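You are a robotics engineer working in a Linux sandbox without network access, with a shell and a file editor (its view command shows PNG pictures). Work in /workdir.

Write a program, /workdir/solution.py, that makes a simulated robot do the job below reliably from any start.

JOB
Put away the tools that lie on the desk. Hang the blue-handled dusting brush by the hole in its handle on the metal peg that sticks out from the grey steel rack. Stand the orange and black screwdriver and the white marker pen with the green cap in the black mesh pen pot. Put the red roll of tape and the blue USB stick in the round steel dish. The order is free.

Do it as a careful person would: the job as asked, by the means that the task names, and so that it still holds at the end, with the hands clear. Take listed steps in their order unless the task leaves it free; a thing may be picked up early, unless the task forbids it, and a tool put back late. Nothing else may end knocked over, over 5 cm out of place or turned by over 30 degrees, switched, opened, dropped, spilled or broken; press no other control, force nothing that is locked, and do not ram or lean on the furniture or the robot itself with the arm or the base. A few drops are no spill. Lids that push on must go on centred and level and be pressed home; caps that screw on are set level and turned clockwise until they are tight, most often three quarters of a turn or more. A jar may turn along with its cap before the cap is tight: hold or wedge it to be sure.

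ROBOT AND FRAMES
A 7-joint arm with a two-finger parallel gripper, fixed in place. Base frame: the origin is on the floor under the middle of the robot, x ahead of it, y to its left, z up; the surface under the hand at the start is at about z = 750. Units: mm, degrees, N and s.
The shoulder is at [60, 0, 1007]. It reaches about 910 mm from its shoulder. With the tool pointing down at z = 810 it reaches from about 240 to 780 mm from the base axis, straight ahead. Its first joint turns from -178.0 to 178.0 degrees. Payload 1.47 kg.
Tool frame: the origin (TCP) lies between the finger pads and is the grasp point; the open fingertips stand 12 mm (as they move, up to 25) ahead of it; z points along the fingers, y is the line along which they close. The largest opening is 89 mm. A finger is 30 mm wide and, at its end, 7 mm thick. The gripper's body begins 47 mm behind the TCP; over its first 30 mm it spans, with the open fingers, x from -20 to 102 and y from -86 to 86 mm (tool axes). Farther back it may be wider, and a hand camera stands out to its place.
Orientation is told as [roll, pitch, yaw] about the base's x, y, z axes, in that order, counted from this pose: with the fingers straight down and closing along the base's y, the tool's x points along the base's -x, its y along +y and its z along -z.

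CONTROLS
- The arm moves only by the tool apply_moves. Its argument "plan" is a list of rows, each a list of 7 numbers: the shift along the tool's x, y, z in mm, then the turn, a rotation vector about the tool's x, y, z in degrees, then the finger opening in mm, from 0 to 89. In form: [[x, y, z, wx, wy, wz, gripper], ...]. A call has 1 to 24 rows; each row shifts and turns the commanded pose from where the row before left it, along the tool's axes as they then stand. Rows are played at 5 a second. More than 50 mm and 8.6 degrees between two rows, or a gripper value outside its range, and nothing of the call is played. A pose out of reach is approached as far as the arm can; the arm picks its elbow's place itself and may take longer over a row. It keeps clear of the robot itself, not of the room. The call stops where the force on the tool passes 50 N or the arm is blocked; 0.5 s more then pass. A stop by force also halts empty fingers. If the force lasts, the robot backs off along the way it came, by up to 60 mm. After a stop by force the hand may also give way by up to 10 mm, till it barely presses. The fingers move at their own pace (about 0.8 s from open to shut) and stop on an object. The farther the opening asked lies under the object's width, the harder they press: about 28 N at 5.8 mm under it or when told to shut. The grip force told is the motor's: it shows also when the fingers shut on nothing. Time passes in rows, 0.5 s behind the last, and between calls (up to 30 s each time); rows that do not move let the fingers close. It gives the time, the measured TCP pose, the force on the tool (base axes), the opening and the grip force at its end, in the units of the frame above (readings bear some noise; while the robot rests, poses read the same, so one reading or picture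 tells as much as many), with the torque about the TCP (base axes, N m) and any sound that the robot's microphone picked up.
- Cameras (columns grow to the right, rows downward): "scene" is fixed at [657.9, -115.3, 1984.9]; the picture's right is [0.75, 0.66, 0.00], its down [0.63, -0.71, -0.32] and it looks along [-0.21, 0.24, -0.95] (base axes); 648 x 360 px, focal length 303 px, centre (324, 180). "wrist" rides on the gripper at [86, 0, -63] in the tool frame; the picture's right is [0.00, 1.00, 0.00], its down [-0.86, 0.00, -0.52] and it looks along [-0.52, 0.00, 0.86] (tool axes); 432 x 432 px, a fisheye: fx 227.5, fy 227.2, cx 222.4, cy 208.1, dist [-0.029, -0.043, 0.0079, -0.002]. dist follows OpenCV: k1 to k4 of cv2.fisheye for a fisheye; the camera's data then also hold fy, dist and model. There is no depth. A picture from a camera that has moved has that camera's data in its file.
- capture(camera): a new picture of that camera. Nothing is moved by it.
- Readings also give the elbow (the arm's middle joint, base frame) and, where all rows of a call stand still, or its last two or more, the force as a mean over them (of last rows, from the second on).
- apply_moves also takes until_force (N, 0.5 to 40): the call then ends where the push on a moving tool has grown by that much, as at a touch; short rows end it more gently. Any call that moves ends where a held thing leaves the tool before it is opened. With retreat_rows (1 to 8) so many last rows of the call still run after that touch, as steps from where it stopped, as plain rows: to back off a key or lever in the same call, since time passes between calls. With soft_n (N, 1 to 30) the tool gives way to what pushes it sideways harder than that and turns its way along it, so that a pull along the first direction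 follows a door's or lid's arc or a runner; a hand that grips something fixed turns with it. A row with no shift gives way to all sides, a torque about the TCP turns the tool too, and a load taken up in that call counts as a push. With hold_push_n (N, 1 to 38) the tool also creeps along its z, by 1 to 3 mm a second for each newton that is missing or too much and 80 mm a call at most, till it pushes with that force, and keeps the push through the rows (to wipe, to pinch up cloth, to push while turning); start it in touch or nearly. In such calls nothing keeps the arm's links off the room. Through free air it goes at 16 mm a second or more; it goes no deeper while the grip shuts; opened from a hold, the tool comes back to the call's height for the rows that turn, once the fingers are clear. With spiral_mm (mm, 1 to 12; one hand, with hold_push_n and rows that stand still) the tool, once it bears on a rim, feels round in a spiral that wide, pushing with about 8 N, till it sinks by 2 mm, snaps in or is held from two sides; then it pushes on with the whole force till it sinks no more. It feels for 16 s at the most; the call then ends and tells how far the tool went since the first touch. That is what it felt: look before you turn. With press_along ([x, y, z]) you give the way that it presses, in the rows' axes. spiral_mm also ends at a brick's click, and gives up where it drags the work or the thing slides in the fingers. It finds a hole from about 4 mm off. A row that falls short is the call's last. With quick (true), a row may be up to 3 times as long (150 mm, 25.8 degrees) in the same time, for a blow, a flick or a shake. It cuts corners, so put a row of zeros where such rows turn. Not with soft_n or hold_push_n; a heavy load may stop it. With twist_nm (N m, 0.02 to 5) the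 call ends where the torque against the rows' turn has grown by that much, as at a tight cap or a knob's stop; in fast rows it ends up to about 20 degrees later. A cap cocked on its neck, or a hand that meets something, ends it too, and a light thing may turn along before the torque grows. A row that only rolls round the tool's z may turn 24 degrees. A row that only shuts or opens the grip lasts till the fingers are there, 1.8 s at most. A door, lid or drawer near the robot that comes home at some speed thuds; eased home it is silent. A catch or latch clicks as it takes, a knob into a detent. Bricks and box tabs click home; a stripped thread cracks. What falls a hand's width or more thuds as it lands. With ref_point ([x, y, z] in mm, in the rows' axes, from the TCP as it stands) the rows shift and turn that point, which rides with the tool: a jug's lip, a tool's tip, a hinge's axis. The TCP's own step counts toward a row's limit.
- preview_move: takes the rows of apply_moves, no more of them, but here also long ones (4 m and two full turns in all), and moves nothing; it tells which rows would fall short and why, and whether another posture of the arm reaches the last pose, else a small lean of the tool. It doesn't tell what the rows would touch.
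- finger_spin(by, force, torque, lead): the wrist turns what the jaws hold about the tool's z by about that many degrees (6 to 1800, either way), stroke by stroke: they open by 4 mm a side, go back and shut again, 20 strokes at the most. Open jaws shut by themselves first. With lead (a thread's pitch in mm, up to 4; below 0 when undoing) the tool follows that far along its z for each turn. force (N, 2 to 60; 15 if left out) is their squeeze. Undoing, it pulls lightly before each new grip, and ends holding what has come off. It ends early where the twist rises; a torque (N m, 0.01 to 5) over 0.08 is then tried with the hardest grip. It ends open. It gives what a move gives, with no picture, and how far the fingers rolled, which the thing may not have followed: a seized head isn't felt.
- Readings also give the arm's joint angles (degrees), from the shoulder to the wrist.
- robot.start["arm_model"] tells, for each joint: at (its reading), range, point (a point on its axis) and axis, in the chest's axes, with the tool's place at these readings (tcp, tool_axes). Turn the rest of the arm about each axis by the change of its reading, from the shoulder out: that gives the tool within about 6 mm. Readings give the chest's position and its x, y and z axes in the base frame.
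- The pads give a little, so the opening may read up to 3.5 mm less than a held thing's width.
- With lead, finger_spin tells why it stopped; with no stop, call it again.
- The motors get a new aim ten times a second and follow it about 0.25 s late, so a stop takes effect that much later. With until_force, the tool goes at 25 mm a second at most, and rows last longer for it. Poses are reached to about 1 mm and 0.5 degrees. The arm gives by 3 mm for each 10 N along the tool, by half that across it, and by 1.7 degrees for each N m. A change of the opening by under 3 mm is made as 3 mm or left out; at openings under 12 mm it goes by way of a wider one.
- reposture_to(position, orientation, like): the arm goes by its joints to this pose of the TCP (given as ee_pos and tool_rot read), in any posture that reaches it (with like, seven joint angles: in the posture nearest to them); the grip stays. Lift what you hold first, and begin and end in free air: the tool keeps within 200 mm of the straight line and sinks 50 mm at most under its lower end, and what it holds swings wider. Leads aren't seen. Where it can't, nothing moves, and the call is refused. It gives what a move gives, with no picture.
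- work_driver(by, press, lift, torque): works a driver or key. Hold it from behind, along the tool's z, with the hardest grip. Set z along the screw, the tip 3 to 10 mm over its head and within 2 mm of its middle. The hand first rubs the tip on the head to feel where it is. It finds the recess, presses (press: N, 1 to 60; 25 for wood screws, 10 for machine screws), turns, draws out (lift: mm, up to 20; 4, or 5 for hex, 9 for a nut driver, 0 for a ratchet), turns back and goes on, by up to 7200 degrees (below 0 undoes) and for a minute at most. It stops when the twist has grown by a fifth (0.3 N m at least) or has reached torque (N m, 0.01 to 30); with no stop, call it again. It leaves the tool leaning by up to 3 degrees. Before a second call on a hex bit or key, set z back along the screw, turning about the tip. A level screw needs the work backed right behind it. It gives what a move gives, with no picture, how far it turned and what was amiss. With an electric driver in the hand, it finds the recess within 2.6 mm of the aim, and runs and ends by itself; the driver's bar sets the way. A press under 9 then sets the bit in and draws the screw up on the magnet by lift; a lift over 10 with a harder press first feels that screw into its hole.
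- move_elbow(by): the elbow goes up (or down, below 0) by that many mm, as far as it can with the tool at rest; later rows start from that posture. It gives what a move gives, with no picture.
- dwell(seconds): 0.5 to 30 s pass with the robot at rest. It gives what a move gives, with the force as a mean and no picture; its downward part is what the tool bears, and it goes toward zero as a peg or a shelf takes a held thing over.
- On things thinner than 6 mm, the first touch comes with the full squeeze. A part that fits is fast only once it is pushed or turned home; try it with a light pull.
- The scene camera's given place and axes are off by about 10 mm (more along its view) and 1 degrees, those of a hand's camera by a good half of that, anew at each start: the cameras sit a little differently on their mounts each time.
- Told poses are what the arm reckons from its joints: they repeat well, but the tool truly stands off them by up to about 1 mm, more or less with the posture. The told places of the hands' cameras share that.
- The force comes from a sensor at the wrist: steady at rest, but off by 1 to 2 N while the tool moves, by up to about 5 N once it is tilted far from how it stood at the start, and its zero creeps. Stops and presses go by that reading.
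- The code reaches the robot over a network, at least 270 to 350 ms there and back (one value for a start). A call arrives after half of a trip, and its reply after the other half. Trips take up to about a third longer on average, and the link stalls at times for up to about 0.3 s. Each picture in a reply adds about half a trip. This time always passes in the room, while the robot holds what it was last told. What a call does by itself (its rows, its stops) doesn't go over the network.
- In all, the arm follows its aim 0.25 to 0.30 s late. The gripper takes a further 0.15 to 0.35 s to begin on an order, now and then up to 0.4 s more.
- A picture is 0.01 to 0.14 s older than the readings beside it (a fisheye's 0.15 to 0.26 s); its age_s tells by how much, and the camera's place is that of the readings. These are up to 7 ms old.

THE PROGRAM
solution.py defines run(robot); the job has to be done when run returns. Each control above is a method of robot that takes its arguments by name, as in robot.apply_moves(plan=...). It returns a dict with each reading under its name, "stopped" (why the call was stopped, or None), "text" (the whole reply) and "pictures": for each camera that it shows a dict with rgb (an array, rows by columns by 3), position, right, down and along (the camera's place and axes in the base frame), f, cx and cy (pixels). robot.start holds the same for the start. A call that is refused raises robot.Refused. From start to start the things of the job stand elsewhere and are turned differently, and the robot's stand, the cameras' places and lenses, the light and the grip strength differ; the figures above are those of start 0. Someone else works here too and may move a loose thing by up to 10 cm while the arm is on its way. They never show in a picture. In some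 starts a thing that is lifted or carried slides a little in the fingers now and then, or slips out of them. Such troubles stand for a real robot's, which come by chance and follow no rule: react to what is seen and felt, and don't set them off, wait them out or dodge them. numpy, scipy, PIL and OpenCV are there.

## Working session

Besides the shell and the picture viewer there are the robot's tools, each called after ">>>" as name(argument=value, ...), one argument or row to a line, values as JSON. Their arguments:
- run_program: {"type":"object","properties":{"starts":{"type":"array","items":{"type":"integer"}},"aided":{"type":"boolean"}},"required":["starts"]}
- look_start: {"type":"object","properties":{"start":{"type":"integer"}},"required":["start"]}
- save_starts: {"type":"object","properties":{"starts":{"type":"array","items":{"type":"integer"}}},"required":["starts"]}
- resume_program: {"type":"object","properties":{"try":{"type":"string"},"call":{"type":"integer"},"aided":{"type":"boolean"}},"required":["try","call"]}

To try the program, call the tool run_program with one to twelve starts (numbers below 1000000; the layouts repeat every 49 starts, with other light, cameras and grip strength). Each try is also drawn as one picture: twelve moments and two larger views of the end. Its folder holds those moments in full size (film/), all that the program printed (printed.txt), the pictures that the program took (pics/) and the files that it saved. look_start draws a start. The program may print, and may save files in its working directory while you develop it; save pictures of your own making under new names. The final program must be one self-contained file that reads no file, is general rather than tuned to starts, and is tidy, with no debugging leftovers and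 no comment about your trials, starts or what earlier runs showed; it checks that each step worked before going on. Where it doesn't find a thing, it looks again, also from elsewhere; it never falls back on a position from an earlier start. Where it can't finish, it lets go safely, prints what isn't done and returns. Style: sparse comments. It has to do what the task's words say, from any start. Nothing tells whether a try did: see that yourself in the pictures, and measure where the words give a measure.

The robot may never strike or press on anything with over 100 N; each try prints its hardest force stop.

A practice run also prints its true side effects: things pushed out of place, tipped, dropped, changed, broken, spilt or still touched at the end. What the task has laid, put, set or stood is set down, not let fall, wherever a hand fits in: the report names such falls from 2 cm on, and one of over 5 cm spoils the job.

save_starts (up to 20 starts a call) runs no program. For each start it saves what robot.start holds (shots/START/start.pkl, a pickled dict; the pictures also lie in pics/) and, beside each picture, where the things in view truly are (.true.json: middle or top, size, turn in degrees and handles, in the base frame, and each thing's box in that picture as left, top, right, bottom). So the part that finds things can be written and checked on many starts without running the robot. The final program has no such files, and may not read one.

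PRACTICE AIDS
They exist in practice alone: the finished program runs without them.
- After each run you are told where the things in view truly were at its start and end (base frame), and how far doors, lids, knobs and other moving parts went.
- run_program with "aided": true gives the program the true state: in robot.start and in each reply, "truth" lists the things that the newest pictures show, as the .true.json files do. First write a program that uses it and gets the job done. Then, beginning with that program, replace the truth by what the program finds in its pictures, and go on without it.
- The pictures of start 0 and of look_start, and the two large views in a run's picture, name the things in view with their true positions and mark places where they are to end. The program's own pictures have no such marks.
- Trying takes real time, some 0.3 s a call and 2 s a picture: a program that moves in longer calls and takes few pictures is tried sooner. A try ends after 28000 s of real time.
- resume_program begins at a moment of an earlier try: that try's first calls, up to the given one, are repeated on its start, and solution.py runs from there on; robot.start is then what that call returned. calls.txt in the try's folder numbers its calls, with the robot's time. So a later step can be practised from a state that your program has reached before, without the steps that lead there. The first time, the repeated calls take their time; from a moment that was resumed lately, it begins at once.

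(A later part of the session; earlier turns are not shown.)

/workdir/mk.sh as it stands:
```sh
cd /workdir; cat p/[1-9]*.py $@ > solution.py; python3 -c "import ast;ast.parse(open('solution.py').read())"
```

```bash
cd /workdir && ./mk.sh p/dev.py && wc -l p/[1-9]*.py solution.py && cat p/10_base.py p/20_view.py
```

```text
    81 p/10_base.py
    92 p/20_view.py
   167 p/25_find.py
    37 p/26_desk.py
    71 p/27_peg.py
    28 p/28_check.py
   102 p/30_arm.py
   170 p/40_plan.py
   504 p/50_job.py
  1350 solution.py
  2602 total
"""Puts away the tools on the desk: brush on the peg, pens in the pot, tape and USB stick in the dish."""
import itertools

import cv2
import numpy as np
from scipy import ndimage
from scipy.optimize import least_squares
from scipy.spatial.transform import Rotation

DESK = 750.0
UP = np.array([0.0, 0.0, 1.0])
SHOULDER = np.array([60.0, 0.0, 1007.0])
CAMERA_AT = np.array([86.2, 0.0, -63.2])
CAMERA_AXES = Rotation.from_euler("xyz", [-31.05, 0, 90], degrees=True).as_matrix()
OPEN = 89.0


class Failed(Exception):
    """A step did not work."""


# ---------------------------------------------------------------- geometry

def unit(v):
    v = np.asarray(v, float)
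    return v / np.linalg.norm(v)


def turn(vector):
    return Rotation.from_rotvec(vector, degrees=True).as_matrix()


def turn_vector(matrix):
    return Rotation.from_matrix(matrix).as_rotvec(degrees=True)


def level(angle):
    a = np.radians(angle)
    return np.stack([np.cos(a), np.sin(a), np.zeros_like(a)], -1)


def bearing(v):
    return np.degrees(np.arctan2(v[1], v[0]))


def wrap(angle):
    return (angle + 180) % 360 - 180


def at_height(p, z):
    return np.array([p[0], p[1], z], float)


def grid(*axes):
    return np.stack(np.meshgrid(*axes, indexing="ij"), -1).reshape(-1, len(axes)).astype(float)


def attitude(heading, pitch=0.0, roll=0.0):
    """Tool axes with the camera's side towards heading; pitch swings the fingers that way too."""
    x = level(heading)
    down = np.c_[x, np.cross(-UP, x), -UP]
    return turn(x * roll) @ down @ turn([0, pitch, 0])


def split(R):
    """The tool's lean off the vertical, as a turn vector, and its heading."""
    axis = np.cross(-UP, R[:, 2])
    lean = axis / (np.linalg.norm(axis) + 1e-12) * np.degrees(np.arccos(np.clip(-R[2, 2], -1, 1)))
    return lean, bearing(turn(-lean) @ R[:, 0])


def stretch(p, R):
    """How far from the shoulder the wrist has to be; the arm gives about 645 mm."""
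    w = (p - 247 * R[:, 2] - SHOULDER) @ R
    return np.hypot(np.hypot(w[0], w[1]) - 76, w[2])


def fingertip(width):
    """How far the fingertips stand ahead of the TCP."""
    return 55 * np.sqrt(1 - (max(width / 2 - 9, 0) / 55) ** 2) - 29.9


# ---------------------------------------------------------------- pictures

def pick(image, pixels):
    return ndimage.map_coordinates(image, [pixels[..., 1], pixels[..., 0]], order=1)


class View:
    """A picture of the hand camera; mount is the camera's true offset in its own axes (mm, degrees)."""

    def __init__(self, picture, width, mount):
        self.rgb = picture["rgb"].astype(np.float32)
        self.width, self.maps = width, None
        self.focal = np.array([picture["f"], picture["fy"]])
        self.centre = np.array([picture["cx"], picture["cy"]])
        self.dist = picture["dist"]
        told = Rotation.from_matrix(np.c_[picture["right"], picture["down"], picture["along"]]).as_matrix()
        self.axes = told @ CAMERA_AXES.T
        self.tcp = np.array(picture["position"]) - self.axes @ CAMERA_AT
        self.set_mount(mount)

    def set_mount(self, mount):
        self.p = self.tcp + self.axes @ (CAMERA_AT + CAMERA_AXES @ mount[:3])
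        self.R = self.axes @ CAMERA_AXES @ turn(mount[3:])

    def to_base(self, points):
        return self.tcp + np.asarray(points, float) @ self.axes.T

    def bend(self, angle):
        a, k = angle * angle, self.dist
        return 1 + a * (k[0] + a * (k[1] + a * (k[2] + a * k[3])))

    def project(self, points):
        q = (np.asarray(points) - self.p) @ self.R
        r = np.hypot(q[..., 0], q[..., 1]) + 1e-9
        angle = np.minimum(np.arctan2(r, q[..., 2]), 1.4)
        return q[..., :2] * (angle * self.bend(angle) / r)[..., None] * self.focal + self.centre

    def ray(self, pixels):
        m = (np.asarray(pixels, float) - self.centre) / self.focal
        angle = seen = np.linalg.norm(m, axis=-1, keepdims=True) + 1e-9
        for _ in range(10):
            angle = np.minimum(seen / self.bend(angle), 1.4)
        return np.concatenate([m * np.sin(angle) / seen, np.cos(angle)], -1) @ self.R.T

    def hit(self, pixels, z):
        d = self.ray(pixels)
        return self.p + d * (z - self.p[2]) / np.minimum(d[..., 2:], -1e-3)

    def sample(self, image, points):
        return pick(image, self.project(points))



def edges(image, pixels, normals, reach):
    """Where the image rises most along each normal, and how steeply."""
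    steps = np.arange(-reach, reach + 0.01, 0.25)
    profile = pick(image, pixels[:, None] + normals[:, None] * steps[:, None])
    slope = 4 * ndimage.gaussian_filter1d(profile, 3, axis=1, order=1, mode="nearest")
    return pixels + normals * steps[slope.argmax(1)][:, None], slope.max(1)


def find_mount(views):
    """The camera's true offset, from the outline of the open fingers in front of changing backgrounds."""
    view = views[0]
    image = np.max([v.rgb.mean(2) for v in views], 0)
    y = view.width / 2 + 0.4
    lines = np.array([[(15, y + 5.4, 8.6), (15, y + 3, 8.6)], [(12, y, 8.8), (-13, y, 8.8)],
                      [(-15, y, 6), (-15, y, -16)], [(15, y + 6.4, -3), (15, y + 6.4, 7)]])
    lines = np.r_[lines, lines * [1, -1, 1]]
    points = view.to_base(np.linspace(lines[:, 0], lines[:, 1], 8, axis=1))
    along = np.gradient(view.project(points), axis=1)
    normals = along[..., ::-1] * [-1, 1] * np.sign(lines[:, :1, 1:2]) / np.linalg.norm(along, axis=2, keepdims=True)
    points, normals = points.reshape(-1, 3), normals.reshape(-1, 2)

    shifts = grid(*[np.arange(-21, 21.1, 1.5)] * 3)
    pixels = view.project(points - (shifts @ view.R.T)[:, None])
    light = np.log(cv2.GaussianBlur(image, (0, 0), 1) + 10)
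    contrast = np.clip(pick(light, pixels + 2.5 * normals) - pick(light, pixels - 2.5 * normals), -0.5, 0.6)
    mount = np.r_[shifts[contrast.mean(1).argmax()], 0, 0, 0]

    def misfit(m):
        view.set_mount(m)
        return np.r_[((view.project(points) - found) * normals).sum(1), 3 * m[3:]]

    for reach in (4, 2.5, 2):
        view.set_mount(mount)
        found, _ = edges(image, view.project(points), normals, reach)
        mount = least_squares(misfit, mount, loss="soft_l1").x
    for v in views:
        v.set_mount(mount)
    return mount
```

```bash
cd /workdir && cat p/30_arm.py p/50_job.py
```

```text
# ---------------------------------------------------------------- arm

class Arm:
    def __init__(self, robot):
        self.robot = robot
        self.state = robot.start
        self.opening = OPEN
        self.mount = np.zeros(6)

    @property
    def pose(self):
        R = Rotation.from_euler("xyz", self.state["tool_rot"], degrees=True).as_matrix()
        return np.array(self.state["ee_pos"], float), R * [-1, 1, -1]

    @property
    def width(self):
        return self.state["grip_width"]

    @property
    def force(self):
        return np.array(self.state.get("mean force", self.state["contact_force"]), float)

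    def route(self, goals, step, angle):
        """Poses through the goals; the hand turns the way that keeps the last joint off its limits."""
        p, R = self.pose
        lean, heading = split(R)
        roll = -self.state["joint angles"][6]
        twist = roll + wrap(heading - bearing(p - SHOULDER) - roll)
        poses = [(p, R)]
        for p1, R1 in goals:
            lean1, heading1 = split(R1)
            twist1 = wrap(heading1 - bearing(p1 - SHOULDER))
            if abs(twist1 - twist) > 300 and abs(twist1) > 150:
                twist1 = twist + wrap(twist1 - twist)
            swing = twist1 - twist + wrap(bearing(p1 - SHOULDER) - bearing(p - SHOULDER))
            count = 1 + int(max(np.linalg.norm(p1 - p) / step, np.hypot(swing, np.linalg.norm(lean1 - lean)) / angle))
            for t in np.arange(1, count + 1) / count:
                poses.append((p + t * (p1 - p), turn(lean + t * (lean1 - lean)) @ attitude(heading + t * swing)))
            p, lean, heading, twist = p1, lean1, heading1, twist1
        return poses

    def rows(self, poses):
        return [[*((p1 - p) @ R).tolist(), *turn_vector(R.T @ R1).tolist(), self.opening]
                for (p, R), (p1, R1) in zip(poses, poses[1:])]

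    def reaches(self, *goals):
        rows = self.rows(self.route(goals, 400, 45))
        return "every row is in reach" in self.robot.preview_move(plan=rows[:24])["text"]

    def play(self, rows, **options):
        for i in range(0, len(rows), 24):
            self.state = self.robot.apply_moves(plan=rows[i:i + 24], **options)
            if self.state["stopped"]:
                return False
        return True

    def still(self, count):
        return [[0, 0, 0, 0, 0, 0, self.opening]] * count

    def move(self, *goals, step=40, slack=6):
        self.play(self.rows(self.route(goals, step, 7)) + self.still(2))
        p, R = self.pose
        if np.linalg.norm(p - goals[-1][0]) > slack or np.linalg.norm(turn_vector(R.T @ goals[-1][1])) > slack / 2:
            raise Failed(self.state["stopped"] or "the arm fell short")

    def nudge(self, shift):
        self.play([[*(shift @ self.pose[1]).tolist(), 0, 0, 0, self.opening]] + self.still(2))

    def raise_elbow(self):
        if 20 < abs(self.state["joint angles"][2]) < 110:
            self.state = self.robot.move_elbow(by=300)

    def is_tangled(self):
        joints = self.state["joint angles"]
        return abs(joints[2]) > 90 or abs(joints[4]) > 100

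    def unwind(self, p, R):
        """Goes to the pose in the plain posture, with the elbow over the line to the hand."""
        angles = Rotation.from_matrix(R * [-1, 1, -1]).as_euler("xyz", degrees=True)
        plain = [float(bearing(p - SHOULDER)), -15, 0, 100, 0, 75, 0]
        self.state = self.robot.reposture_to(position=p.tolist(), orientation=angles.tolist(), like=plain)

    def feel(self, shift, force):
        """Moves straight on, slowly at the end, until it touches something; tells whether it did."""
        p, R = self.pose
        shift = np.asarray(shift, float)
        slow = p + shift * max(0, 1 - 22 / np.linalg.norm(shift))
        marks = np.r_[np.linspace(p, slow, 2 + int(np.linalg.norm(slow - p) / 10))[:-1], np.linspace(slow, p + shift, 11)]
        touched = not self.play(self.rows([(mark, R) for mark in marks]), until_force=force)
        self.play(self.still(2))
        return touched

    def grip(self, opening):
        if opening != self.opening:
            self.opening = float(opening)
            self.play(self.still(1))

    def look(self):
        self.state = self.robot.dwell(seconds=0.5)
        return View(self.robot.capture(camera="wrist")["pictures"]["wrist"], self.width, self.mount)



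# ---------------------------------------------------------------- the job

HOMES = {TAPE: DISH, STICK: DISH, BRUSH: None, MARKER: POT, SCREWDRIVER: POT}
NOTHING = np.zeros((0, 4))
MAX_TRIES = 6


class Job:
    def __init__(self, robot):
        self.arm = Arm(robot)
        self.troubles = (Failed, robot.Refused)
        self.desk = self.peg = self.held = self.source = None
        self.things, self.left = {}, list(HOMES)
        # what lies in the dish and stands in the pot, counted from their middles
        self.clutter, self.pens = NOTHING, {}

    # ---- what stands in the way

    def pen_lines(self):
        return {kind: self.things[POT].at + line for kind, line in self.pens.items() if POT in self.things}

    def columns(self, *but):
        rows = [thing.columns() for kind, thing in self.things.items() if kind not in but]
        rows += [np.c_[line + 5 * UP, np.full(len(line), kind.height / 2)] for kind, line in self.pen_lines().items()]
        return np.concatenate(rows + [NOTHING])

    def is_clear(self, poses, lowest):
        """Whether the hand and its load keep above that height and away from everything."""
        points = np.r_[hand_points(self.arm.width), self.held.carried()] if self.held else hand_points(OPEN)
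        swept = np.concatenate([p + points @ R.T for p, R in poses])
        return swept[:, 2].min() > DESK + lowest and clearance(swept, self.columns()).min() > 15

    def travel(self, goal, slack=6):
        """Up, across and down to the goal; a long way is flown higher than the pot, wherever that stands."""
        (p, R), (p1, R1) = self.arm.pose, goal
        lowest = 40 if np.hypot(*(p1 - p)[:2]) < 190 else POT.height + 15
        for z in np.arange(DESK + 50, DESK + 480, 10):
            goals = [(at_height(p, max(p[2], z)), R), (at_height(p1, max(p1[2], z)), R1)]
            if self.is_clear([pose for pose in self.arm.route(goals, 25, 12) if pose[0][2] > z - 1], lowest):
                break
        self.arm.move(*goals, goal, slack=slack)
        self.arm.raise_elbow()
        if not self.held:
            self.arm.grip(OPEN)

    def rest_pose(self):
        above = self.desk.at((300, 80, DESK + 480))
        return above, attitude(bearing(above - SHOULDER), 20)

    def untangle(self):
        """Changes the arm's posture high over the desk once its shoulder or wrist has turned over."""
        if self.arm.is_tangled():
            p, R = self.arm.pose
            self.attempt(self.arm.move, (at_height(p, max(p[2], DESK + 300)), R))
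            self.attempt(self.travel, self.rest_pose(), 40)
            self.attempt(self.arm.unwind, *self.rest_pose())

    # ---- looking

    def look_from(self, pose):
        p, R = pose
        while not self.is_clear([(p, R)], 50):
            p = p + 20 * UP
        self.travel((p, R), slack=40)
        return self.arm.look()

    def search(self, views, kind, near=None):
        """The best match on the desk in any of the views, away from the other things."""
        homes = [self.things[home].columns() for home in (DISH, POT) if home in self.things and kind in HOMES]
        homes = np.concatenate(homes + [NOTHING])
        taken = np.r_[homes, self.columns(kind) * [1, 1, 1, 0.7]] if kind is STICK else homes

        def allowed(points):
            free = self.desk.holds(points, 390 if kind in HOMES else 520) & (clearance(points, taken) > 0)
            return free if near is None else free & (np.linalg.norm(points - near, axis=1) < 125 + kind.reach)

        found = filter(None, [find(view, kind, allowed) for view in views])
        found = [thing for thing in found if clearance(thing.outline(), homes).min() > -12]
        return max(found, key=lambda thing: thing.score, default=None)

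    def begin(self):
        arm = self.arm
        views = [View(arm.state["pictures"]["wrist"], arm.width, arm.mount)]
        p, R = arm.pose
        for swing in (45, -45, 90, None):
            try:
                self.desk = Desk(views[-1])
                break
            except Failed:
                if swing is None:
                    raise
                arm.move((p, attitude(split(R)[1] + swing, 20)), slack=40)
                views.append(arm.look())
        arm.move(self.rest_pose(), slack=40)
        arm.raise_elbow()
        survey = self.survey()
        arm.mount[:] = find_mount(survey + views)
        self.take_stock(survey, (DISH, POT, BRUSH, SCREWDRIVER, MARKER, TAPE, STICK))

    def survey(self):
        return [self.look_from(overhead(self.desk.at((along, inward, DESK)), 350))
                for along, inward in ((580, 130), (360, 150), (140, 190))]

    def take_stock(self, views, kinds):
        for kind in kinds:
            self.things.pop(kind, None)
        for kind in kinds:
            thing = self.search(views, kind)
            if thing:
                self.things[kind] = thing

    def hunt(self, kind):
        """Looks for a missing thing from other places."""
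        for along, inward in ((90, 60), (120, 260), (330, 280), (330, 60), (540, 60), (560, 250), (720, 120)):
            goal = overhead(self.desk.at((along, inward, DESK)), 330)
            if strain(*goal) < np.inf:
                thing = self.search([self.look_from(goal)], kind)
                if thing:
                    self.things[kind] = thing
                    return
        raise Failed(f"the {kind.name} is nowhere to be seen")

    def follow(self, view, kind):
        """Takes the thing's place from the picture; tells how far it has moved, or None if it is not seen."""
        old = self.things[kind]
        new = self.search([view], kind, old.at)
        if new is None:
            return None
        self.things[kind] = new
        return np.linalg.norm(new.at - old.at) + abs(wrap(new.yaw - old.yaw))

    def neighbours_moved(self, view, kind):
        moved = False
        for other, old in list(self.things.items()):
            if other is not kind and np.linalg.norm(old.at - view.tcp) < 240 + other.reach:
                new = self.search([view], other, old.at)
                if new and new.score > 0.8 * old.score and np.linalg.norm(new.at - old.at) > 20:
                    self.things[other], moved = new, True
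        return moved

    def check_on(self, kind, height, *spots):
        """A fresh look at the pot or the dish, from the first spot (beyond it, beside it) that shows it."""
        for _ in range(2):
            for spot in spots if kind in self.things else ():
                at = self.things[kind].at
                view = self.look_from(overhead(at + lying(bearing(at - SHOULDER))[:, :2] @ spot, height))
                moved = self.follow(view, kind)
                if moved is not None and moved < 25:
                    return view
            self.hunt(kind)
        raise Failed(f"the {kind.name} does not stay in view")

    def locate_peg(self):
        middle = self.desk.at((-80, 220, 0))
        places = self.desk.at(grid(np.arange(-220, 20, 3), np.arange(120, 330, 3), np.arange(980, 1230, 3)))
        for stations in (((130, 60, 1250), (110, 30, 1330), (60, 50, 1290)),
                         ((170, 110, 1300), (90, 0, 1260), (20, 30, 1310))):
            views = [self.look_from(camera_pose(eye, bearing(middle - eye), 58)) for eye in self.desk.at(stations)]
            tip, score = find_peg(views, places, self.desk.axes[1])
            if score > 0.35:
                self.peg = tip + 3 * (UP - self.desk.axes[1])
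                return
        raise Failed("the peg is nowhere to be seen")

    # ---- checking

    def inspect_dish(self):
        view = self.check_on(DISH, 230, (0, 0), (-30, 30), (-30, -30))
        centre = at_height(self.things[DISH].at, DISH_FLOOR)
        floor = grid(np.arange(-63, 64, 3), np.arange(-63, 64, 3), [0])
        floor = centre + floor[np.linalg.norm(floor, axis=1) < 63]
        seen = {kind: coloured([view], kind, floor + kind.height * UP) for kind in (TAPE, STICK)}
        seen = {kind: points for kind, points in seen.items() if len(points) > 25}
        specks = find_specks(view, centre)
        points = np.concatenate([specks, *seen.values()]) - self.things[DISH].at
        self.clutter = np.c_[points, np.where(np.arange(len(points)) < len(specks), 4, 3)]
        return list(seen)

    def inspect_pot(self):
        views = [self.check_on(POT, 380, (0, 60 * side), (-50, 90 * side), (30, 40 * side)) for side in (1, -1)]
        pot = self.things[POT].at
        above = pot + grid(np.arange(-90, 91, 3), np.arange(-90, 91, 3), np.arange(POT.height + 10, 205, 3))
        self.pens = {}
        for kind in (MARKER, SCREWDRIVER):
            points = coloured(views, kind, above) - pot
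            if len(points) > 20:
                top = np.median(points[points[:, 2] > points[:, 2].max() - 25], 0)
                foot = at_height(-28 * unit(top[:2]), POT_FLOOR - DESK)
                self.pens[kind] = foot + np.arange(0, np.ptp(kind.outline[:, 0]), 6)[:, None] * unit(top - foot)
        return list(self.pens)

    def inspect_peg(self):
        if self.peg is None:
            self.locate_peg()
        for heading in self.desk.heading + np.array([45, 60, 30]):
            view = self.look_from(camera_pose(self.peg - 160 * level(heading) + 90 * UP, heading, 48))
            if hangs(view, self.peg, self.desk):
                return [BRUSH]
        return []

    def inspect(self, home):
        """Looks which tools are in the dish, in the pot or on the peg, and notes what is left to do."""
        self.untangle()
        there = {DISH: self.inspect_dish, POT: self.inspect_pot, None: self.inspect_peg}[home]()
        self.left = [kind for kind in HOMES if (kind not in there if HOMES[kind] is home else kind in self.left)]

    # ---- taking and putting down

    def can_place(self, grasp):
        home = HOMES[grasp.kind]
        if home is DISH:
            return bool(dish_places(grasp, self.things[DISH], self.desk, NOTHING))
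        return home is None or bool(pot_places(grasp, self.things[POT], self.desk, self.columns(grasp.kind, POT), []))

    def choose_grasp(self, thing):
        """The best grasp, and whether the thing can be put away with it or has to be shifted first."""
        columns = self.columns(thing.kind)
        for any_way in (False, True):
            ranked = [(cost + grasp_cost(grasp, thing, self.desk, columns), grasp) for cost, grasp in grasps(thing.kind, any_way)]
            for grasp in best_first(ranked)[:25]:
                p, R = grasp.on(thing)
                if (any_way or self.can_place(grasp)) and self.arm.reaches((p + 90 * UP, R), (p, R)):
                    return grasp, not any_way
        raise Failed(f"there is no way to take the {thing.kind.name}")

    def hover_over(self, kind):
        """Comes to rest over the thing, following it and its neighbours until they stay where they were seen."""
        moved = np.inf
        for _ in range(6):
            if moved is None or kind not in self.things:
                self.hunt(kind)
            if moved is None or moved > 12:
                grasp, final = self.choose_grasp(self.things[kind])
            p, R = grasp.on(self.things[kind])
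            self.travel((p + 90 * UP, R))
            view = self.arm.look()
            moved = self.follow(view, kind)
            if self.neighbours_moved(view, kind) and moved is not None:
                moved = np.inf
            if moved is not None and moved <= 12:
                return grasp, final
        raise Failed(f"the {kind.name} does not stay in view")

    def take(self, kind):
        arm = self.arm
        grasp, final = self.hover_over(kind)
        p, R = grasp.on(self.things[kind])
        arm.grip(grasp.opening)
        arm.move((p + 90 * UP, R), (p + 45 * UP, R))
        arm.feel(p - arm.pose[0], 5)
        if arm.pose[0][2] > p[2] + 3.5:
            raise Failed(f"something is under the fingers at the {kind.name}")
        arm.grip(0)
        if abs(arm.width - grasp.width) > 6:
            raise Failed(f"the {kind.name} is not between the fingers")
        self.held, self.source = grasp, self.things.pop(kind)
        arm.move((p + 40 * UP, R), step=15)
        self.check_hold()
        return final

    def lay_on_desk(self):
        """Puts the held thing on a free spot from which it is easy to take."""
        arm, grasp = self.arm, self.held
        for thing in desk_places(grasp, self.source, self.desk, self.columns())[:15] + [self.source]:
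            p, R = grasp.on(thing)
            if arm.reaches((p + 45 * UP, R), (p, R)):
                break
        self.travel((p + 45 * UP, R))
        arm.feel(-52 * UP, 3.5)
        self.let_go(10)
        self.things[grasp.kind] = thing
        arm.move((p + 60 * UP, R), step=15)

    def holding(self):
        return self.held is not None and self.arm.width > self.held.width - 10

    def check_hold(self):
        if not self.holding():
            raise Failed(f"the {self.held.kind.name} has slipped out")

    def let_go(self, spare=7):
        self.arm.grip(min(self.arm.width + spare, OPEN))
        self.held = None

    def lay_in_dish(self):
        arm, kind = self.arm, self.held.kind
        self.check_on(DISH, 240, (-80, 0), (-50, -70), (-90, -30))
        dish = self.things[DISH]
        for p, R in dish_places(self.held, dish, self.desk, self.clutter + [*dish.at, 0])[:12]:
            if arm.reaches((p + 50 * UP, R), (p, R)):
                break
        else:
            raise Failed("the dish is out of reach")
        self.travel((p + 48 * UP, R))
        self.check_hold()
        arm.feel(-54 * UP, 3.5)
        if arm.pose[0][2] > p[2] + 22:
            raise Failed(f"the {kind.name} does not reach the dish's floor")
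        self.let_go()
        arm.move((p + 60 * UP, R), step=15)

    def aim_at_pot(self):
        """Brings the pen's tip over the pot and looks at that once more; gives the pose on the floor and the way down."""
        for _ in range(5):
            others = list(self.pen_lines().values())
            for p, R, down in pot_places(self.held, self.things[POT], self.desk, self.columns(POT), others)[:20]:
                if self.arm.reaches((p - 120 * down, R), (p, R)):
                    break
            else:
                raise Failed("the pot is out of reach")
            self.travel((p - 120 * down, R))
            view = self.arm.look()
            self.check_hold()
            moved = self.follow(view, POT)
            if moved is None or moved < 12:
                return p, R, down
        raise Failed(f"the {self.held.kind.name} does not stay over the pot")

    def stand_in_pot(self):
        arm, kind = self.arm, self.held.kind
        self.check_on(POT, 340, (-20, 100), (-20, -100), (-60, 70))
        p, R, down = self.aim_at_pot()
        arm.feel(132 * down, 4)
        if arm.pose[0][2] > p[2] + 18:
            arm.move((p - 120 * down, R), step=15)
            raise Failed(f"the {kind.name} does not reach the pot's floor")
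        self.let_go(14)
        p = arm.pose[0] - 45 * R[:, 2]
        arm.move((p, R), (at_height(p, max(p[2], DESK + 270)), R), step=20, slack=40)

    # ---- the brush

    def sight_peg(self, axes):
        """Measures the peg's end from both sides of the held brush's handle."""
        views = []
        for aside in (34, -34):
            p = self.peg - axes @ (61, aside, 44)
            if np.linalg.norm(p - self.arm.pose[0]) > 100:
                self.travel((p - 90 * self.desk.axes[1], axes), slack=40)
            self.arm.move((p, axes))
            views.append(self.arm.look())
            self.check_hold()
        tip, score = find_peg_end(views, self.peg)
        if score < 3:
            raise Failed("the peg's end is not in view")
        self.peg = tip
        return views[-1]

    def line_up(self, axes, view):
        """Brings the hole in front of the peg's end, again if the brush shifts on the way; gives it in the tool's axes."""
        hole, swing = find_hole(view)
        for _ in range(5):
            R = axes @ turn([0, -swing, 0])
            self.arm.move(*[(self.peg - R @ hole - back * axes[:, 2], R) for back in (34, 19)], step=12)
            self.arm.move((self.peg - R @ hole - 18 * axes[:, 2], R))
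            view = self.arm.look()
            self.check_hold()
            aimed, (hole, swing) = hole, find_hole(view)
            if np.linalg.norm(hole - aimed) < 1.3:
                return hole
        raise Failed("the brush does not stay put in the fingers")

    def depth(self, axes, hole):
        """How far the peg's end stands out of the hole."""
        p, R = self.arm.pose
        return (p + R @ hole - self.peg) @ axes[:, 2]

    def thread(self, axes, hole):
        """Feeds the hole over the peg's end in small steps, giving way to what pushes sideways."""
        arm = self.arm
        rest, blocked = arm.force, 0
        for _ in range(45):
            if blocked > 7 or self.depth(axes, hole) > 4:
                break
            push = (arm.force - rest) @ axes
            aside = np.hypot(*push[:2])
            give = push[:2] * min(0.2, 0.6 / aside) if aside > 0.5 else (0, 0)
            stuck = push[2] < -1.3
            blocked += stuck
            arm.nudge(axes @ (*give, -1.5 if stuck else 1.5))
            self.check_hold()

    def is_threaded(self, axes):
        """The peg has to come out of the hole and hold the brush back on both sides."""
        if self.depth(axes, find_hole(self.arm.look())[0]) < 2:
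            return False
        pushes = []
        for step in (2.5, -5, 2.5):
            self.arm.nudge(step * axes[:, 1])
            pushes.append(self.arm.force @ axes[:, 1])
        self.check_hold()
        return pushes[1] - pushes[0] > 2.5

    def work_round_bend(self):
        """The hole fits closely, so it is rocked to and fro while the hand pushes it on to the level part."""
        arm, inward = self.arm, self.desk.axes[1]
        bend = self.peg + 13 * (inward - UP)
        for way in (1, -1) * 24:
            p, R = arm.pose
            pads = p + 17.5 * R[:, 2]
            if (pads - self.peg) @ inward > 12:
                return
            slope = np.degrees(np.arctan2(bend[2] - pads[2], (bend - pads) @ inward)) - 2
            swing = min(min(slope, 57) - np.degrees(np.arccos(-R[2, 2])), 8)
            if swing > 1.5:
                arm.play([[0, 0, 0, 0, swing, 0, 0]] + arm.still(1), ref_point=[0, 0, 17.5])
                p, R = arm.pose
            push = attitude(self.desk.heading, min(slope, 78))[:, 2] @ R
            rocking = [[0, 0, 0, *(angle * way * push).tolist(), 0] for angle in (4.5, 4.5, -4.5, -4.5)]
            arm.play(rocking, ref_point=((bend - p) @ R).tolist(), hold_push_n=20, press_along=push.tolist())
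            self.check_hold()

    def hang(self):
        arm = self.arm
        axes = attitude(self.desk.heading, 46)
        try:
            for _ in range(4):
                self.thread(axes, self.line_up(axes, self.sight_peg(axes)))
                if self.is_threaded(axes):
                    break
                arm.move((arm.pose[0] - 38 * axes[:, 2], arm.pose[1]), step=8)
            else:
                raise Failed("the hole does not go over the peg")
            self.work_round_bend()
            self.let_go(36)
        finally:
            p, R = arm.pose
            if np.linalg.norm(p - self.peg) < 130:
                p = p - 45 * R[:, 2]
                clear = p + [130, -25, 90] @ self.desk.axes, attitude(self.desk.heading, 45)
                arm.move((p, R), clear, step=15, slack=60)

    # ---- the whole

    def put_away(self, kind):
        home = HOMES[kind]
        self.untangle()
        if home is None and self.peg is None:
            self.locate_peg()
        if home is DISH and not len(self.clutter):
            self.inspect(DISH)
        if home is POT and POT not in self.things:
            self.hunt(POT)
        if not self.take(kind):
            self.lay_on_desk()
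            if not self.take(kind):
                raise Failed(f"the {kind.name} cannot be held in the right way")
        {DISH: self.lay_in_dish, POT: self.stand_in_pot, None: self.hang}[home]()
        self.inspect(home)
        if kind in self.left:
            raise Failed(f"the {kind.name} is not in its place")

    def empty_hand(self):
        self.arm.play(self.arm.still(2))
        if self.holding():
            self.lay_on_desk()
        elif self.arm.opening < OPEN:
            self.let_go(12)

    def recover(self, kind):
        """Empties the hand and looks where things have got to."""
        self.empty_hand()
        self.untangle()
        views = self.survey()
        for home in (DISH, POT):
            self.things.update({home: thing for thing in [self.search(views, home)] if thing})
        self.take_stock(views, self.left)
        if kind not in self.things:
            self.inspect(HOMES[kind])

    def attempt(self, step, *arguments):
        try:
            step(*arguments)
            return True
        except self.troubles as trouble:
            print("Trouble:", trouble)
            return False

    def work(self):
        tries = dict.fromkeys(HOMES, 0)

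        def open_tools():
            return [kind for kind in self.left if tries[kind] < MAX_TRIES]

        while open_tools():
            while open_tools():
                kind = min(open_tools(), key=lambda kind: tries[kind] // 2)
                tries[kind] += 1
                if not self.attempt(self.put_away, kind):
                    self.attempt(self.recover, kind)
            for home in (POT, None, DISH):
                self.attempt(self.inspect, home)


def run(robot):
    job = Job(robot)
    if job.attempt(job.begin):
        job.work()
    if job.held:
        job.attempt(job.empty_hand)
    if job.left:
        print("Not put away:", ", ".join(kind.name for kind in job.left))
```

>>> run_program(
  starts=[12,19,2,13,14,16],
  aided=true,
)

```text
start 12: the program ran to its end; ended at 408 s after 215 calls; force stops 0; side effects: none; picture: runs/031_start12/film.png
truly, at the start (base frame, mm): dusting brush middle [366.0, -141.0, 758.0], turned -88.0 degrees; rack peg top [550.0, 80.0, 1124.0], turned -90.0 degrees; cross screwdriver middle [348.0, -415.0, 765.0], turned -61.0 degrees; pen pot middle [488.0, -298.0, 799.0], turned 35.0 degrees; marker pen middle [445.0, -650.0, 759.0], turned -43.0 degrees; insulating tape middle [479.0, -504.0, 759.0], turned 124.0 degrees; steel parts dish middle [640.0, -115.0, 771.0], turned -90.0 degrees; usb stick middle [442.0, -149.0, 754.0], turned -48.0 degrees
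truly, at the end (base frame, mm): dusting brush middle [506.0, 80.0, 1022.0], turned -180.0 degrees; rack peg top [550.0, 80.0, 1124.0], turned -90.0 degrees; cross screwdriver middle [471.0, -301.0, 845.0], turned 44.0 degrees; pen pot middle [488.0, -298.0, 799.0], turned 35.0 degrees; marker pen middle [492.0, -294.0, 815.0], turned -146.0 degrees; insulating tape middle [615.0, -122.0, 773.0], turned 140.0 degrees; steel parts dish middle [640.0, -115.0, 771.0], turned -90.0 degrees; usb stick middle [663.0, -86.0, 768.0], turned -30.0 degrees; paper ball middle [738.0, -38.0, 768.0]; patch lead middle [652.0, -291.0, 753.0]; left patch plug middle [718.0, -290.0, 757.0], turned -90.0 degrees; microfibre cloth middle [828.0, -258.0, 751.0], its own corners [[750.0, -184.0, 751.0], [756.0, -331.0, 751.0], [903.0, -329.0, 751.0], [897.0, -182.0, 751.0]], 100% lying open; desk lamp middle [866.0, -100.0, 978.0], turned -70.0 degrees; right patch plug middle [718.0, -390.0, 757.0], turned -90.0 degrees; desk lamp switch middle [949.0, -119.0, 772.0], slid to -0.0 (shut 0.0, open 2.0); hard drive middle [642.0, -485.0, 760.0], turned -89.0 degrees
truly, parts that move: desk lamp switch slides from 0 (shut) to 2 (open) mm: -0 at the start, -0 to -0 on the way, -0 at the end; cable test button slides from 0 (shut) to 2 (open) mm: -0 at the start, -0 to -0 on the way, -0 at the end; cable tester power switch slides from 0 (shut) to 12 (open) mm: 0 at the start, 0 to 0 on the way, 0 at the end; label print button slides from 0 (shut) to 2 (open) mm: -0 at the start, -0 to -0 on the way, -0 at the end; dock clone button slides from 0 (shut) to 2 (open) mm: -0 at the start, -0 to -0 on the way, -0 at the end; dock test button slides from 0 (shut) to 2 (open) mm: -0 at the start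, -0 to -0 on the way, -0 at the end

start 19: the program ran to its end; ended at 549 s after 277 calls; force stops 0; side effects: none; picture: runs/031_start19/film.png
truly, at the start (base frame, mm): dusting brush middle [396.0, 284.0, 758.0], turned -147.0 degrees; rack peg top [368.0, 481.0, 1124.0], turned -45.0 degrees; cross screwdriver middle [689.0, -150.0, 765.0], turned 132.0 degrees; pen pot middle [544.0, 35.0, 799.0], turned -122.0 degrees; marker pen middle [615.0, 184.0, 759.0], turned 149.0 degrees; insulating tape middle [827.0, -82.0, 759.0], turned 52.0 degrees; steel parts dish middle [569.0, 407.0, 771.0], turned -45.0 degrees; usb stick middle [494.0, 207.0, 754.0], turned 57.0 degrees
truly, at the end (base frame, mm): dusting brush middle [349.0, 463.0, 1020.0], turned -136.0 degrees; rack peg top [368.0, 481.0, 1124.0], turned -45.0 degrees; cross screwdriver middle [530.0, 46.0, 845.0], turned -73.0 degrees; pen pot middle [543.0, 35.0, 799.0], turned -122.0 degrees; marker pen middle [547.0, 25.0, 817.0], turned -61.0 degrees; insulating tape middle [552.0, 386.0, 773.0], turned 90.0 degrees; steel parts dish middle [569.0, 407.0, 771.0], turned -45.0 degrees; usb stick middle [576.0, 442.0, 768.0], turned 0.0 degrees; paper ball middle [584.0, 531.0, 768.0]; patch lead middle [702.0, 291.0, 753.0]; left patch plug middle [748.0, 338.0, 757.0], turned -45.0 degrees; microfibre cloth middle [803.0, 440.0, 751.0], its own corners [[695.0, 436.0, 751.0], [804.0, 336.0, 751.0], [906.0, 442.0, 751.0], [798.0, 542.0, 751.0]], 100% lying open; desk lamp middle [718.0, 577.0, 978.0], turned -25.0 degrees; right patch plug middle [819.0, 268.0, 757.0], turned -45.0 degrees; desk lamp switch middle [791.0, 623.0, 772.0], slid to -0.0 (shut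 0.0, open 2.0); hard drive middle [832.0, 147.0, 760.0], turned -43.0 degrees
truly, parts that move: desk lamp switch slides from 0 (shut) to 2 (open) mm: -0 at the start, -0 to -0 on the way, -0 at the end; cable test button slides from 0 (shut) to 2 (open) mm: -0 at the start, -0 to -0 on the way, -0 at the end; cable tester power switch slides from 0 (shut) to 12 (open) mm: 0 at the start, 0 to 0 on the way, 0 at the end; dock clone button slides from 0 (shut) to 2 (open) mm: -0 at the start, -0 to -0 on the way, -0 at the end; label print button slides from 0 (shut) to 2 (open) mm: -0 at the start, -0 to -0 on the way, -0 at the end; dock test button slides from 0 (shut) to 2 (open) mm: -0 at the start, -0 to -0 on the way, -0 at the end
Trouble: the USB stick is not between the fingers
Trouble: the screwdriver has slipped out

start 2: the program ran to its end; ended at 441 s after 229 calls; force stops 0; side effects: none; picture: runs/031_start2/film.png
truly, at the start (base frame, mm): dusting brush middle [370.0, -220.0, 758.0], turned -90.0 degrees; rack peg top [550.0, 30.0, 1124.0], turned -90.0 degrees; cross screwdriver middle [404.0, -498.0, 765.0], turned 89.0 degrees; pen pot middle [500.0, -356.0, 799.0], turned -65.0 degrees; marker pen middle [453.0, -581.0, 759.0], turned 83.0 degrees; insulating tape middle [520.0, -500.0, 759.0], turned -90.0 degrees; steel parts dish middle [640.0, -165.0, 771.0], turned -90.0 degrees; usb stick middle [467.0, -144.0, 754.0], turned 178.0 degrees
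truly, at the end (base frame, mm): dusting brush middle [528.0, 30.0, 1020.0], turned 178.0 degrees; rack peg top [550.0, 30.0, 1124.0], turned -90.0 degrees; cross screwdriver middle [471.0, -264.0, 844.0], turned 42.0 degrees; pen pot middle [486.0, -258.0, 799.0], turned -66.0 degrees; marker pen middle [493.0, -261.0, 815.0], turned 23.0 degrees; insulating tape middle [653.0, -186.0, 775.0], turned -150.0 degrees; steel parts dish middle [640.0, -165.0, 771.0], turned -90.0 degrees; usb stick middle [633.0, -128.0, 768.0], turned -180.0 degrees; paper ball middle [738.0, -88.0, 768.0]; patch lead middle [652.0, -341.0, 753.0]; left patch plug middle [718.0, -340.0, 757.0], turned -90.0 degrees; microfibre cloth middle [828.0, -308.0, 751.0], its own corners [[750.0, -234.0, 751.0], [756.0, -381.0, 751.0], [903.0, -379.0, 751.0], [897.0, -232.0, 751.0]], 100% lying open; desk lamp middle [866.0, -150.0, 978.0], turned -70.0 degrees; right patch plug middle [718.0, -440.0, 757.0], turned -90.0 degrees; desk lamp switch middle [949.0, -169.0, 772.0], slid to -0.0 (shut 0.0, open 2.0); hard drive middle [642.0, -535.0, 760.0], turned -89.0 degrees
truly, parts that move: desk lamp switch slides from 0 (shut) to 2 (open) mm: -0 at the start, -0 to -0 on the way, -0 at the end; cable tester power switch slides from 0 (shut) to 12 (open) mm: 0 at the start, 0 to 0 on the way, 0 at the end; cable test button slides from 0 (shut) to 2 (open) mm: -0 at the start, -0 to -0 on the way, -0 at the end

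start 13: the program ran to its end; ended at 524 s after 265 calls; force stops 0; side effects: none; picture: runs/031_start13/film.png
truly, at the start (base frame, mm): dusting brush middle [371.0, 257.0, 758.0], turned 122.0 degrees; rack peg top [332.0, 516.0, 1124.0], turned -45.0 degrees; cross screwdriver middle [635.0, -64.0, 765.0], turned -45.0 degrees; pen pot middle [569.0, 127.0, 799.0], turned -139.0 degrees; marker pen middle [788.0, -40.0, 759.0], turned 41.0 degrees; insulating tape middle [655.0, 35.0, 759.0], turned -105.0 degrees; steel parts dish middle [534.0, 442.0, 771.0], turned -45.0 degrees; usb stick middle [538.0, 233.0, 754.0], turned 128.0 degrees
truly, at the end (base frame, mm): dusting brush middle [303.0, 487.0, 1021.0], turned -137.0 degrees; rack peg top [332.0, 516.0, 1124.0], turned -45.0 degrees; cross screwdriver middle [556.0, 116.0, 845.0], turned 75.0 degrees; pen pot middle [569.0, 127.0, 799.0], turned -139.0 degrees; marker pen middle [571.0, 138.0, 817.0], turned -110.0 degrees; insulating tape middle [516.0, 420.0, 773.0], turned -120.0 degrees; steel parts dish middle [534.0, 442.0, 771.0], turned -45.0 degrees; usb stick middle [521.0, 478.0, 768.0], turned -165.0 degrees; paper ball middle [549.0, 566.0, 768.0]; patch lead middle [667.0, 326.0, 753.0]; left patch plug middle [713.0, 373.0, 757.0], turned -45.0 degrees; microfibre cloth middle [768.0, 475.0, 751.0], its own corners [[660.0, 471.0, 751.0], [769.0, 371.0, 751.0], [871.0, 477.0, 751.0], [763.0, 577.0, 751.0]], 100% lying open; desk lamp middle [683.0, 612.0, 978.0], turned -25.0 degrees; right patch plug middle [783.0, 303.0, 757.0], turned -45.0 degrees; desk lamp switch middle [755.0, 658.0, 772.0], slid to -0.0 (shut 0.0, open 2.0); hard drive middle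 [797.0, 182.0, 760.0], turned -43.0 degrees
truly, parts that move: desk lamp switch slides from 0 (shut) to 2 (open) mm: -0 at the start, -0 to -0 on the way, -0 at the end; cable test button slides from 0 (shut) to 2 (open) mm: -0 at the start, -0 to -0 on the way, -0 at the end; cable tester power switch slides from 0 (shut) to 12 (open) mm: 0 at the start, 0 to 0 on the way, 0 at the end; label print button slides from 0 (shut) to 2 (open) mm: -0 at the start, -0 to -0 on the way, -0 at the end; dock clone button slides from 0 (shut) to 2 (open) mm: -0 at the start, -0 to -0 on the way, -0 at the end; dock test button slides from 0 (shut) to 2 (open) mm: -0 at the start, -0 to -0 on the way, -0 at the end
Trouble: stopped in row 5: the held thing left the tool; the commanded pose is now the measured one
Trouble: stopped in row 6: the held thing left the tool; the commanded pose is now the measured one

start 14: the program ran to its end; ended at 407 s after 219 calls; force stops 0; side effects: none; picture: runs/031_start14/film.png
truly, at the start (base frame, mm): dusting brush middle [488.0, 177.0, 758.0], turned -45.0 degrees; rack peg top [438.0, 481.0, 1124.0], turned -45.0 degrees; cross screwdriver middle [643.0, -35.0, 765.0], turned 122.0 degrees; pen pot middle [607.0, 200.0, 799.0], turned -33.0 degrees; marker pen middle [825.0, -34.0, 759.0], turned -12.0 degrees; insulating tape middle [671.0, 108.0, 759.0], turned -134.0 degrees; steel parts dish middle [640.0, 407.0, 771.0], turned -45.0 degrees; usb stick middle [492.0, 239.0, 754.0], turned -45.0 degrees
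truly, at the end (base frame, mm): dusting brush middle [409.0, 452.0, 1021.0], turned -137.0 degrees; rack peg top [438.0, 481.0, 1124.0], turned -45.0 degrees; cross screwdriver middle [583.0, 203.0, 851.0], turned -69.0 degrees; pen pot middle [607.0, 200.0, 799.0], turned -32.0 degrees; marker pen middle [611.0, 193.0, 816.0], turned 134.0 degrees; insulating tape middle [621.0, 386.0, 775.0], turned -167.0 degrees; steel parts dish middle [640.0, 407.0, 771.0], turned -45.0 degrees; usb stick middle [635.0, 443.0, 768.0], turned -180.0 degrees; case screw middle [633.0, 426.0, 768.0], turned -25.0 degrees; case screw middle [667.0, 408.0, 768.0], turned 170.0 degrees; paper ball middle [654.0, 531.0, 768.0]; patch lead middle [773.0, 291.0, 753.0]; left patch plug middle [819.0, 338.0, 757.0], turned -45.0 degrees; microfibre cloth middle [874.0, 440.0, 751.0], its own corners [[766.0, 436.0, 751.0], [875.0, 336.0, 751.0], [977.0, 442.0, 751.0], [868.0, 542.0, 751.0]], 100% lying open; desk lamp middle [789.0, 577.0, 978.0], turned -25.0 degrees; right patch plug middle [889.0, 268.0, 757.0], turned -45.0 degrees
truly, parts that move: label print button slides from 0 (shut) to 2 (open) mm: -0 at the start, -0 to -0 on the way, -0 at the end; desk lamp switch slides from 0 (shut) to 2 (open) mm: -0 at the start, -0 to -0 on the way, -0 at the end; cable test button slides from 0 (shut) to 2 (open) mm: -0 at the start, -0 to -0 on the way, -0 at the end; cable tester power switch slides from 0 (shut) to 12 (open) mm: 0 at the start, 0 to 0 on the way, 0 at the end

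start 16: the program ran to its end; ended at 406 s after 214 calls; force stops 0; side effects: none; picture: runs/031_start16/film.png
truly, at the start (base frame, mm): dusting brush middle [477.0, 203.0, 758.0], turned -45.0 degrees; rack peg top [368.0, 481.0, 1124.0], turned -45.0 degrees; cross screwdriver middle [679.0, -107.0, 765.0], turned 147.0 degrees; pen pot middle [653.0, 152.0, 799.0], turned -124.0 degrees; marker pen middle [774.0, 33.0, 759.0], turned -52.0 degrees; insulating tape middle [561.0, -2.0, 759.0], turned -52.0 degrees; steel parts dish middle [569.0, 407.0, 771.0], turned -45.0 degrees; usb stick middle [560.0, 248.0, 754.0], turned -161.0 degrees
truly, at the end (base frame, mm): dusting brush middle [341.0, 455.0, 1021.0], turned -137.0 degrees; rack peg top [368.0, 481.0, 1124.0], turned -45.0 degrees; cross screwdriver middle [653.0, 135.0, 845.0], turned 122.0 degrees; pen pot middle [653.0, 152.0, 799.0], turned -124.0 degrees; marker pen middle [655.0, 162.0, 818.0], turned -105.0 degrees; insulating tape middle [557.0, 382.0, 773.0], turned 8.0 degrees; steel parts dish middle [569.0, 407.0, 771.0], turned -45.0 degrees; usb stick middle [545.0, 436.0, 768.0], turned -136.0 degrees; paper ball middle [584.0, 531.0, 768.0]; patch lead middle [702.0, 291.0, 753.0]; left patch plug middle [748.0, 338.0, 757.0], turned -45.0 degrees; microfibre cloth middle [803.0, 440.0, 751.0], its own corners [[695.0, 436.0, 751.0], [804.0, 336.0, 751.0], [906.0, 442.0, 751.0], [798.0, 542.0, 751.0]], 100% lying open; desk lamp middle [718.0, 577.0, 978.0], turned -25.0 degrees; right patch plug middle [819.0, 268.0, 757.0], turned -45.0 degrees; desk lamp switch middle [791.0, 623.0, 772.0], slid to -0.0 (shut 0.0, open 2.0); hard drive middle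 [832.0, 147.0, 760.0], turned -43.0 degrees
truly, parts that move: desk lamp switch slides from 0 (shut) to 2 (open) mm: -0 at the start, -0 to -0 on the way, -0 at the end; cable tester power switch slides from 0 (shut) to 12 (open) mm: 0 at the start, 0 to 0 on the way, 0 at the end; cable test button slides from 0 (shut) to 2 (open) mm: -0 at the start, -0 to -0 on the way, -0 at the end; label print button slides from 0 (shut) to 2 (open) mm: -0 at the start, -0 to -0 on the way, -0 at the end; dock clone button slides from 0 (shut) to 2 (open) mm: -0 at the start, -0 to -0 on the way, -0 at the end; dock test button slides from 0 (shut) to 2 (open) mm: -0 at the start, -0 to -0 on the way, -0 at the end
```

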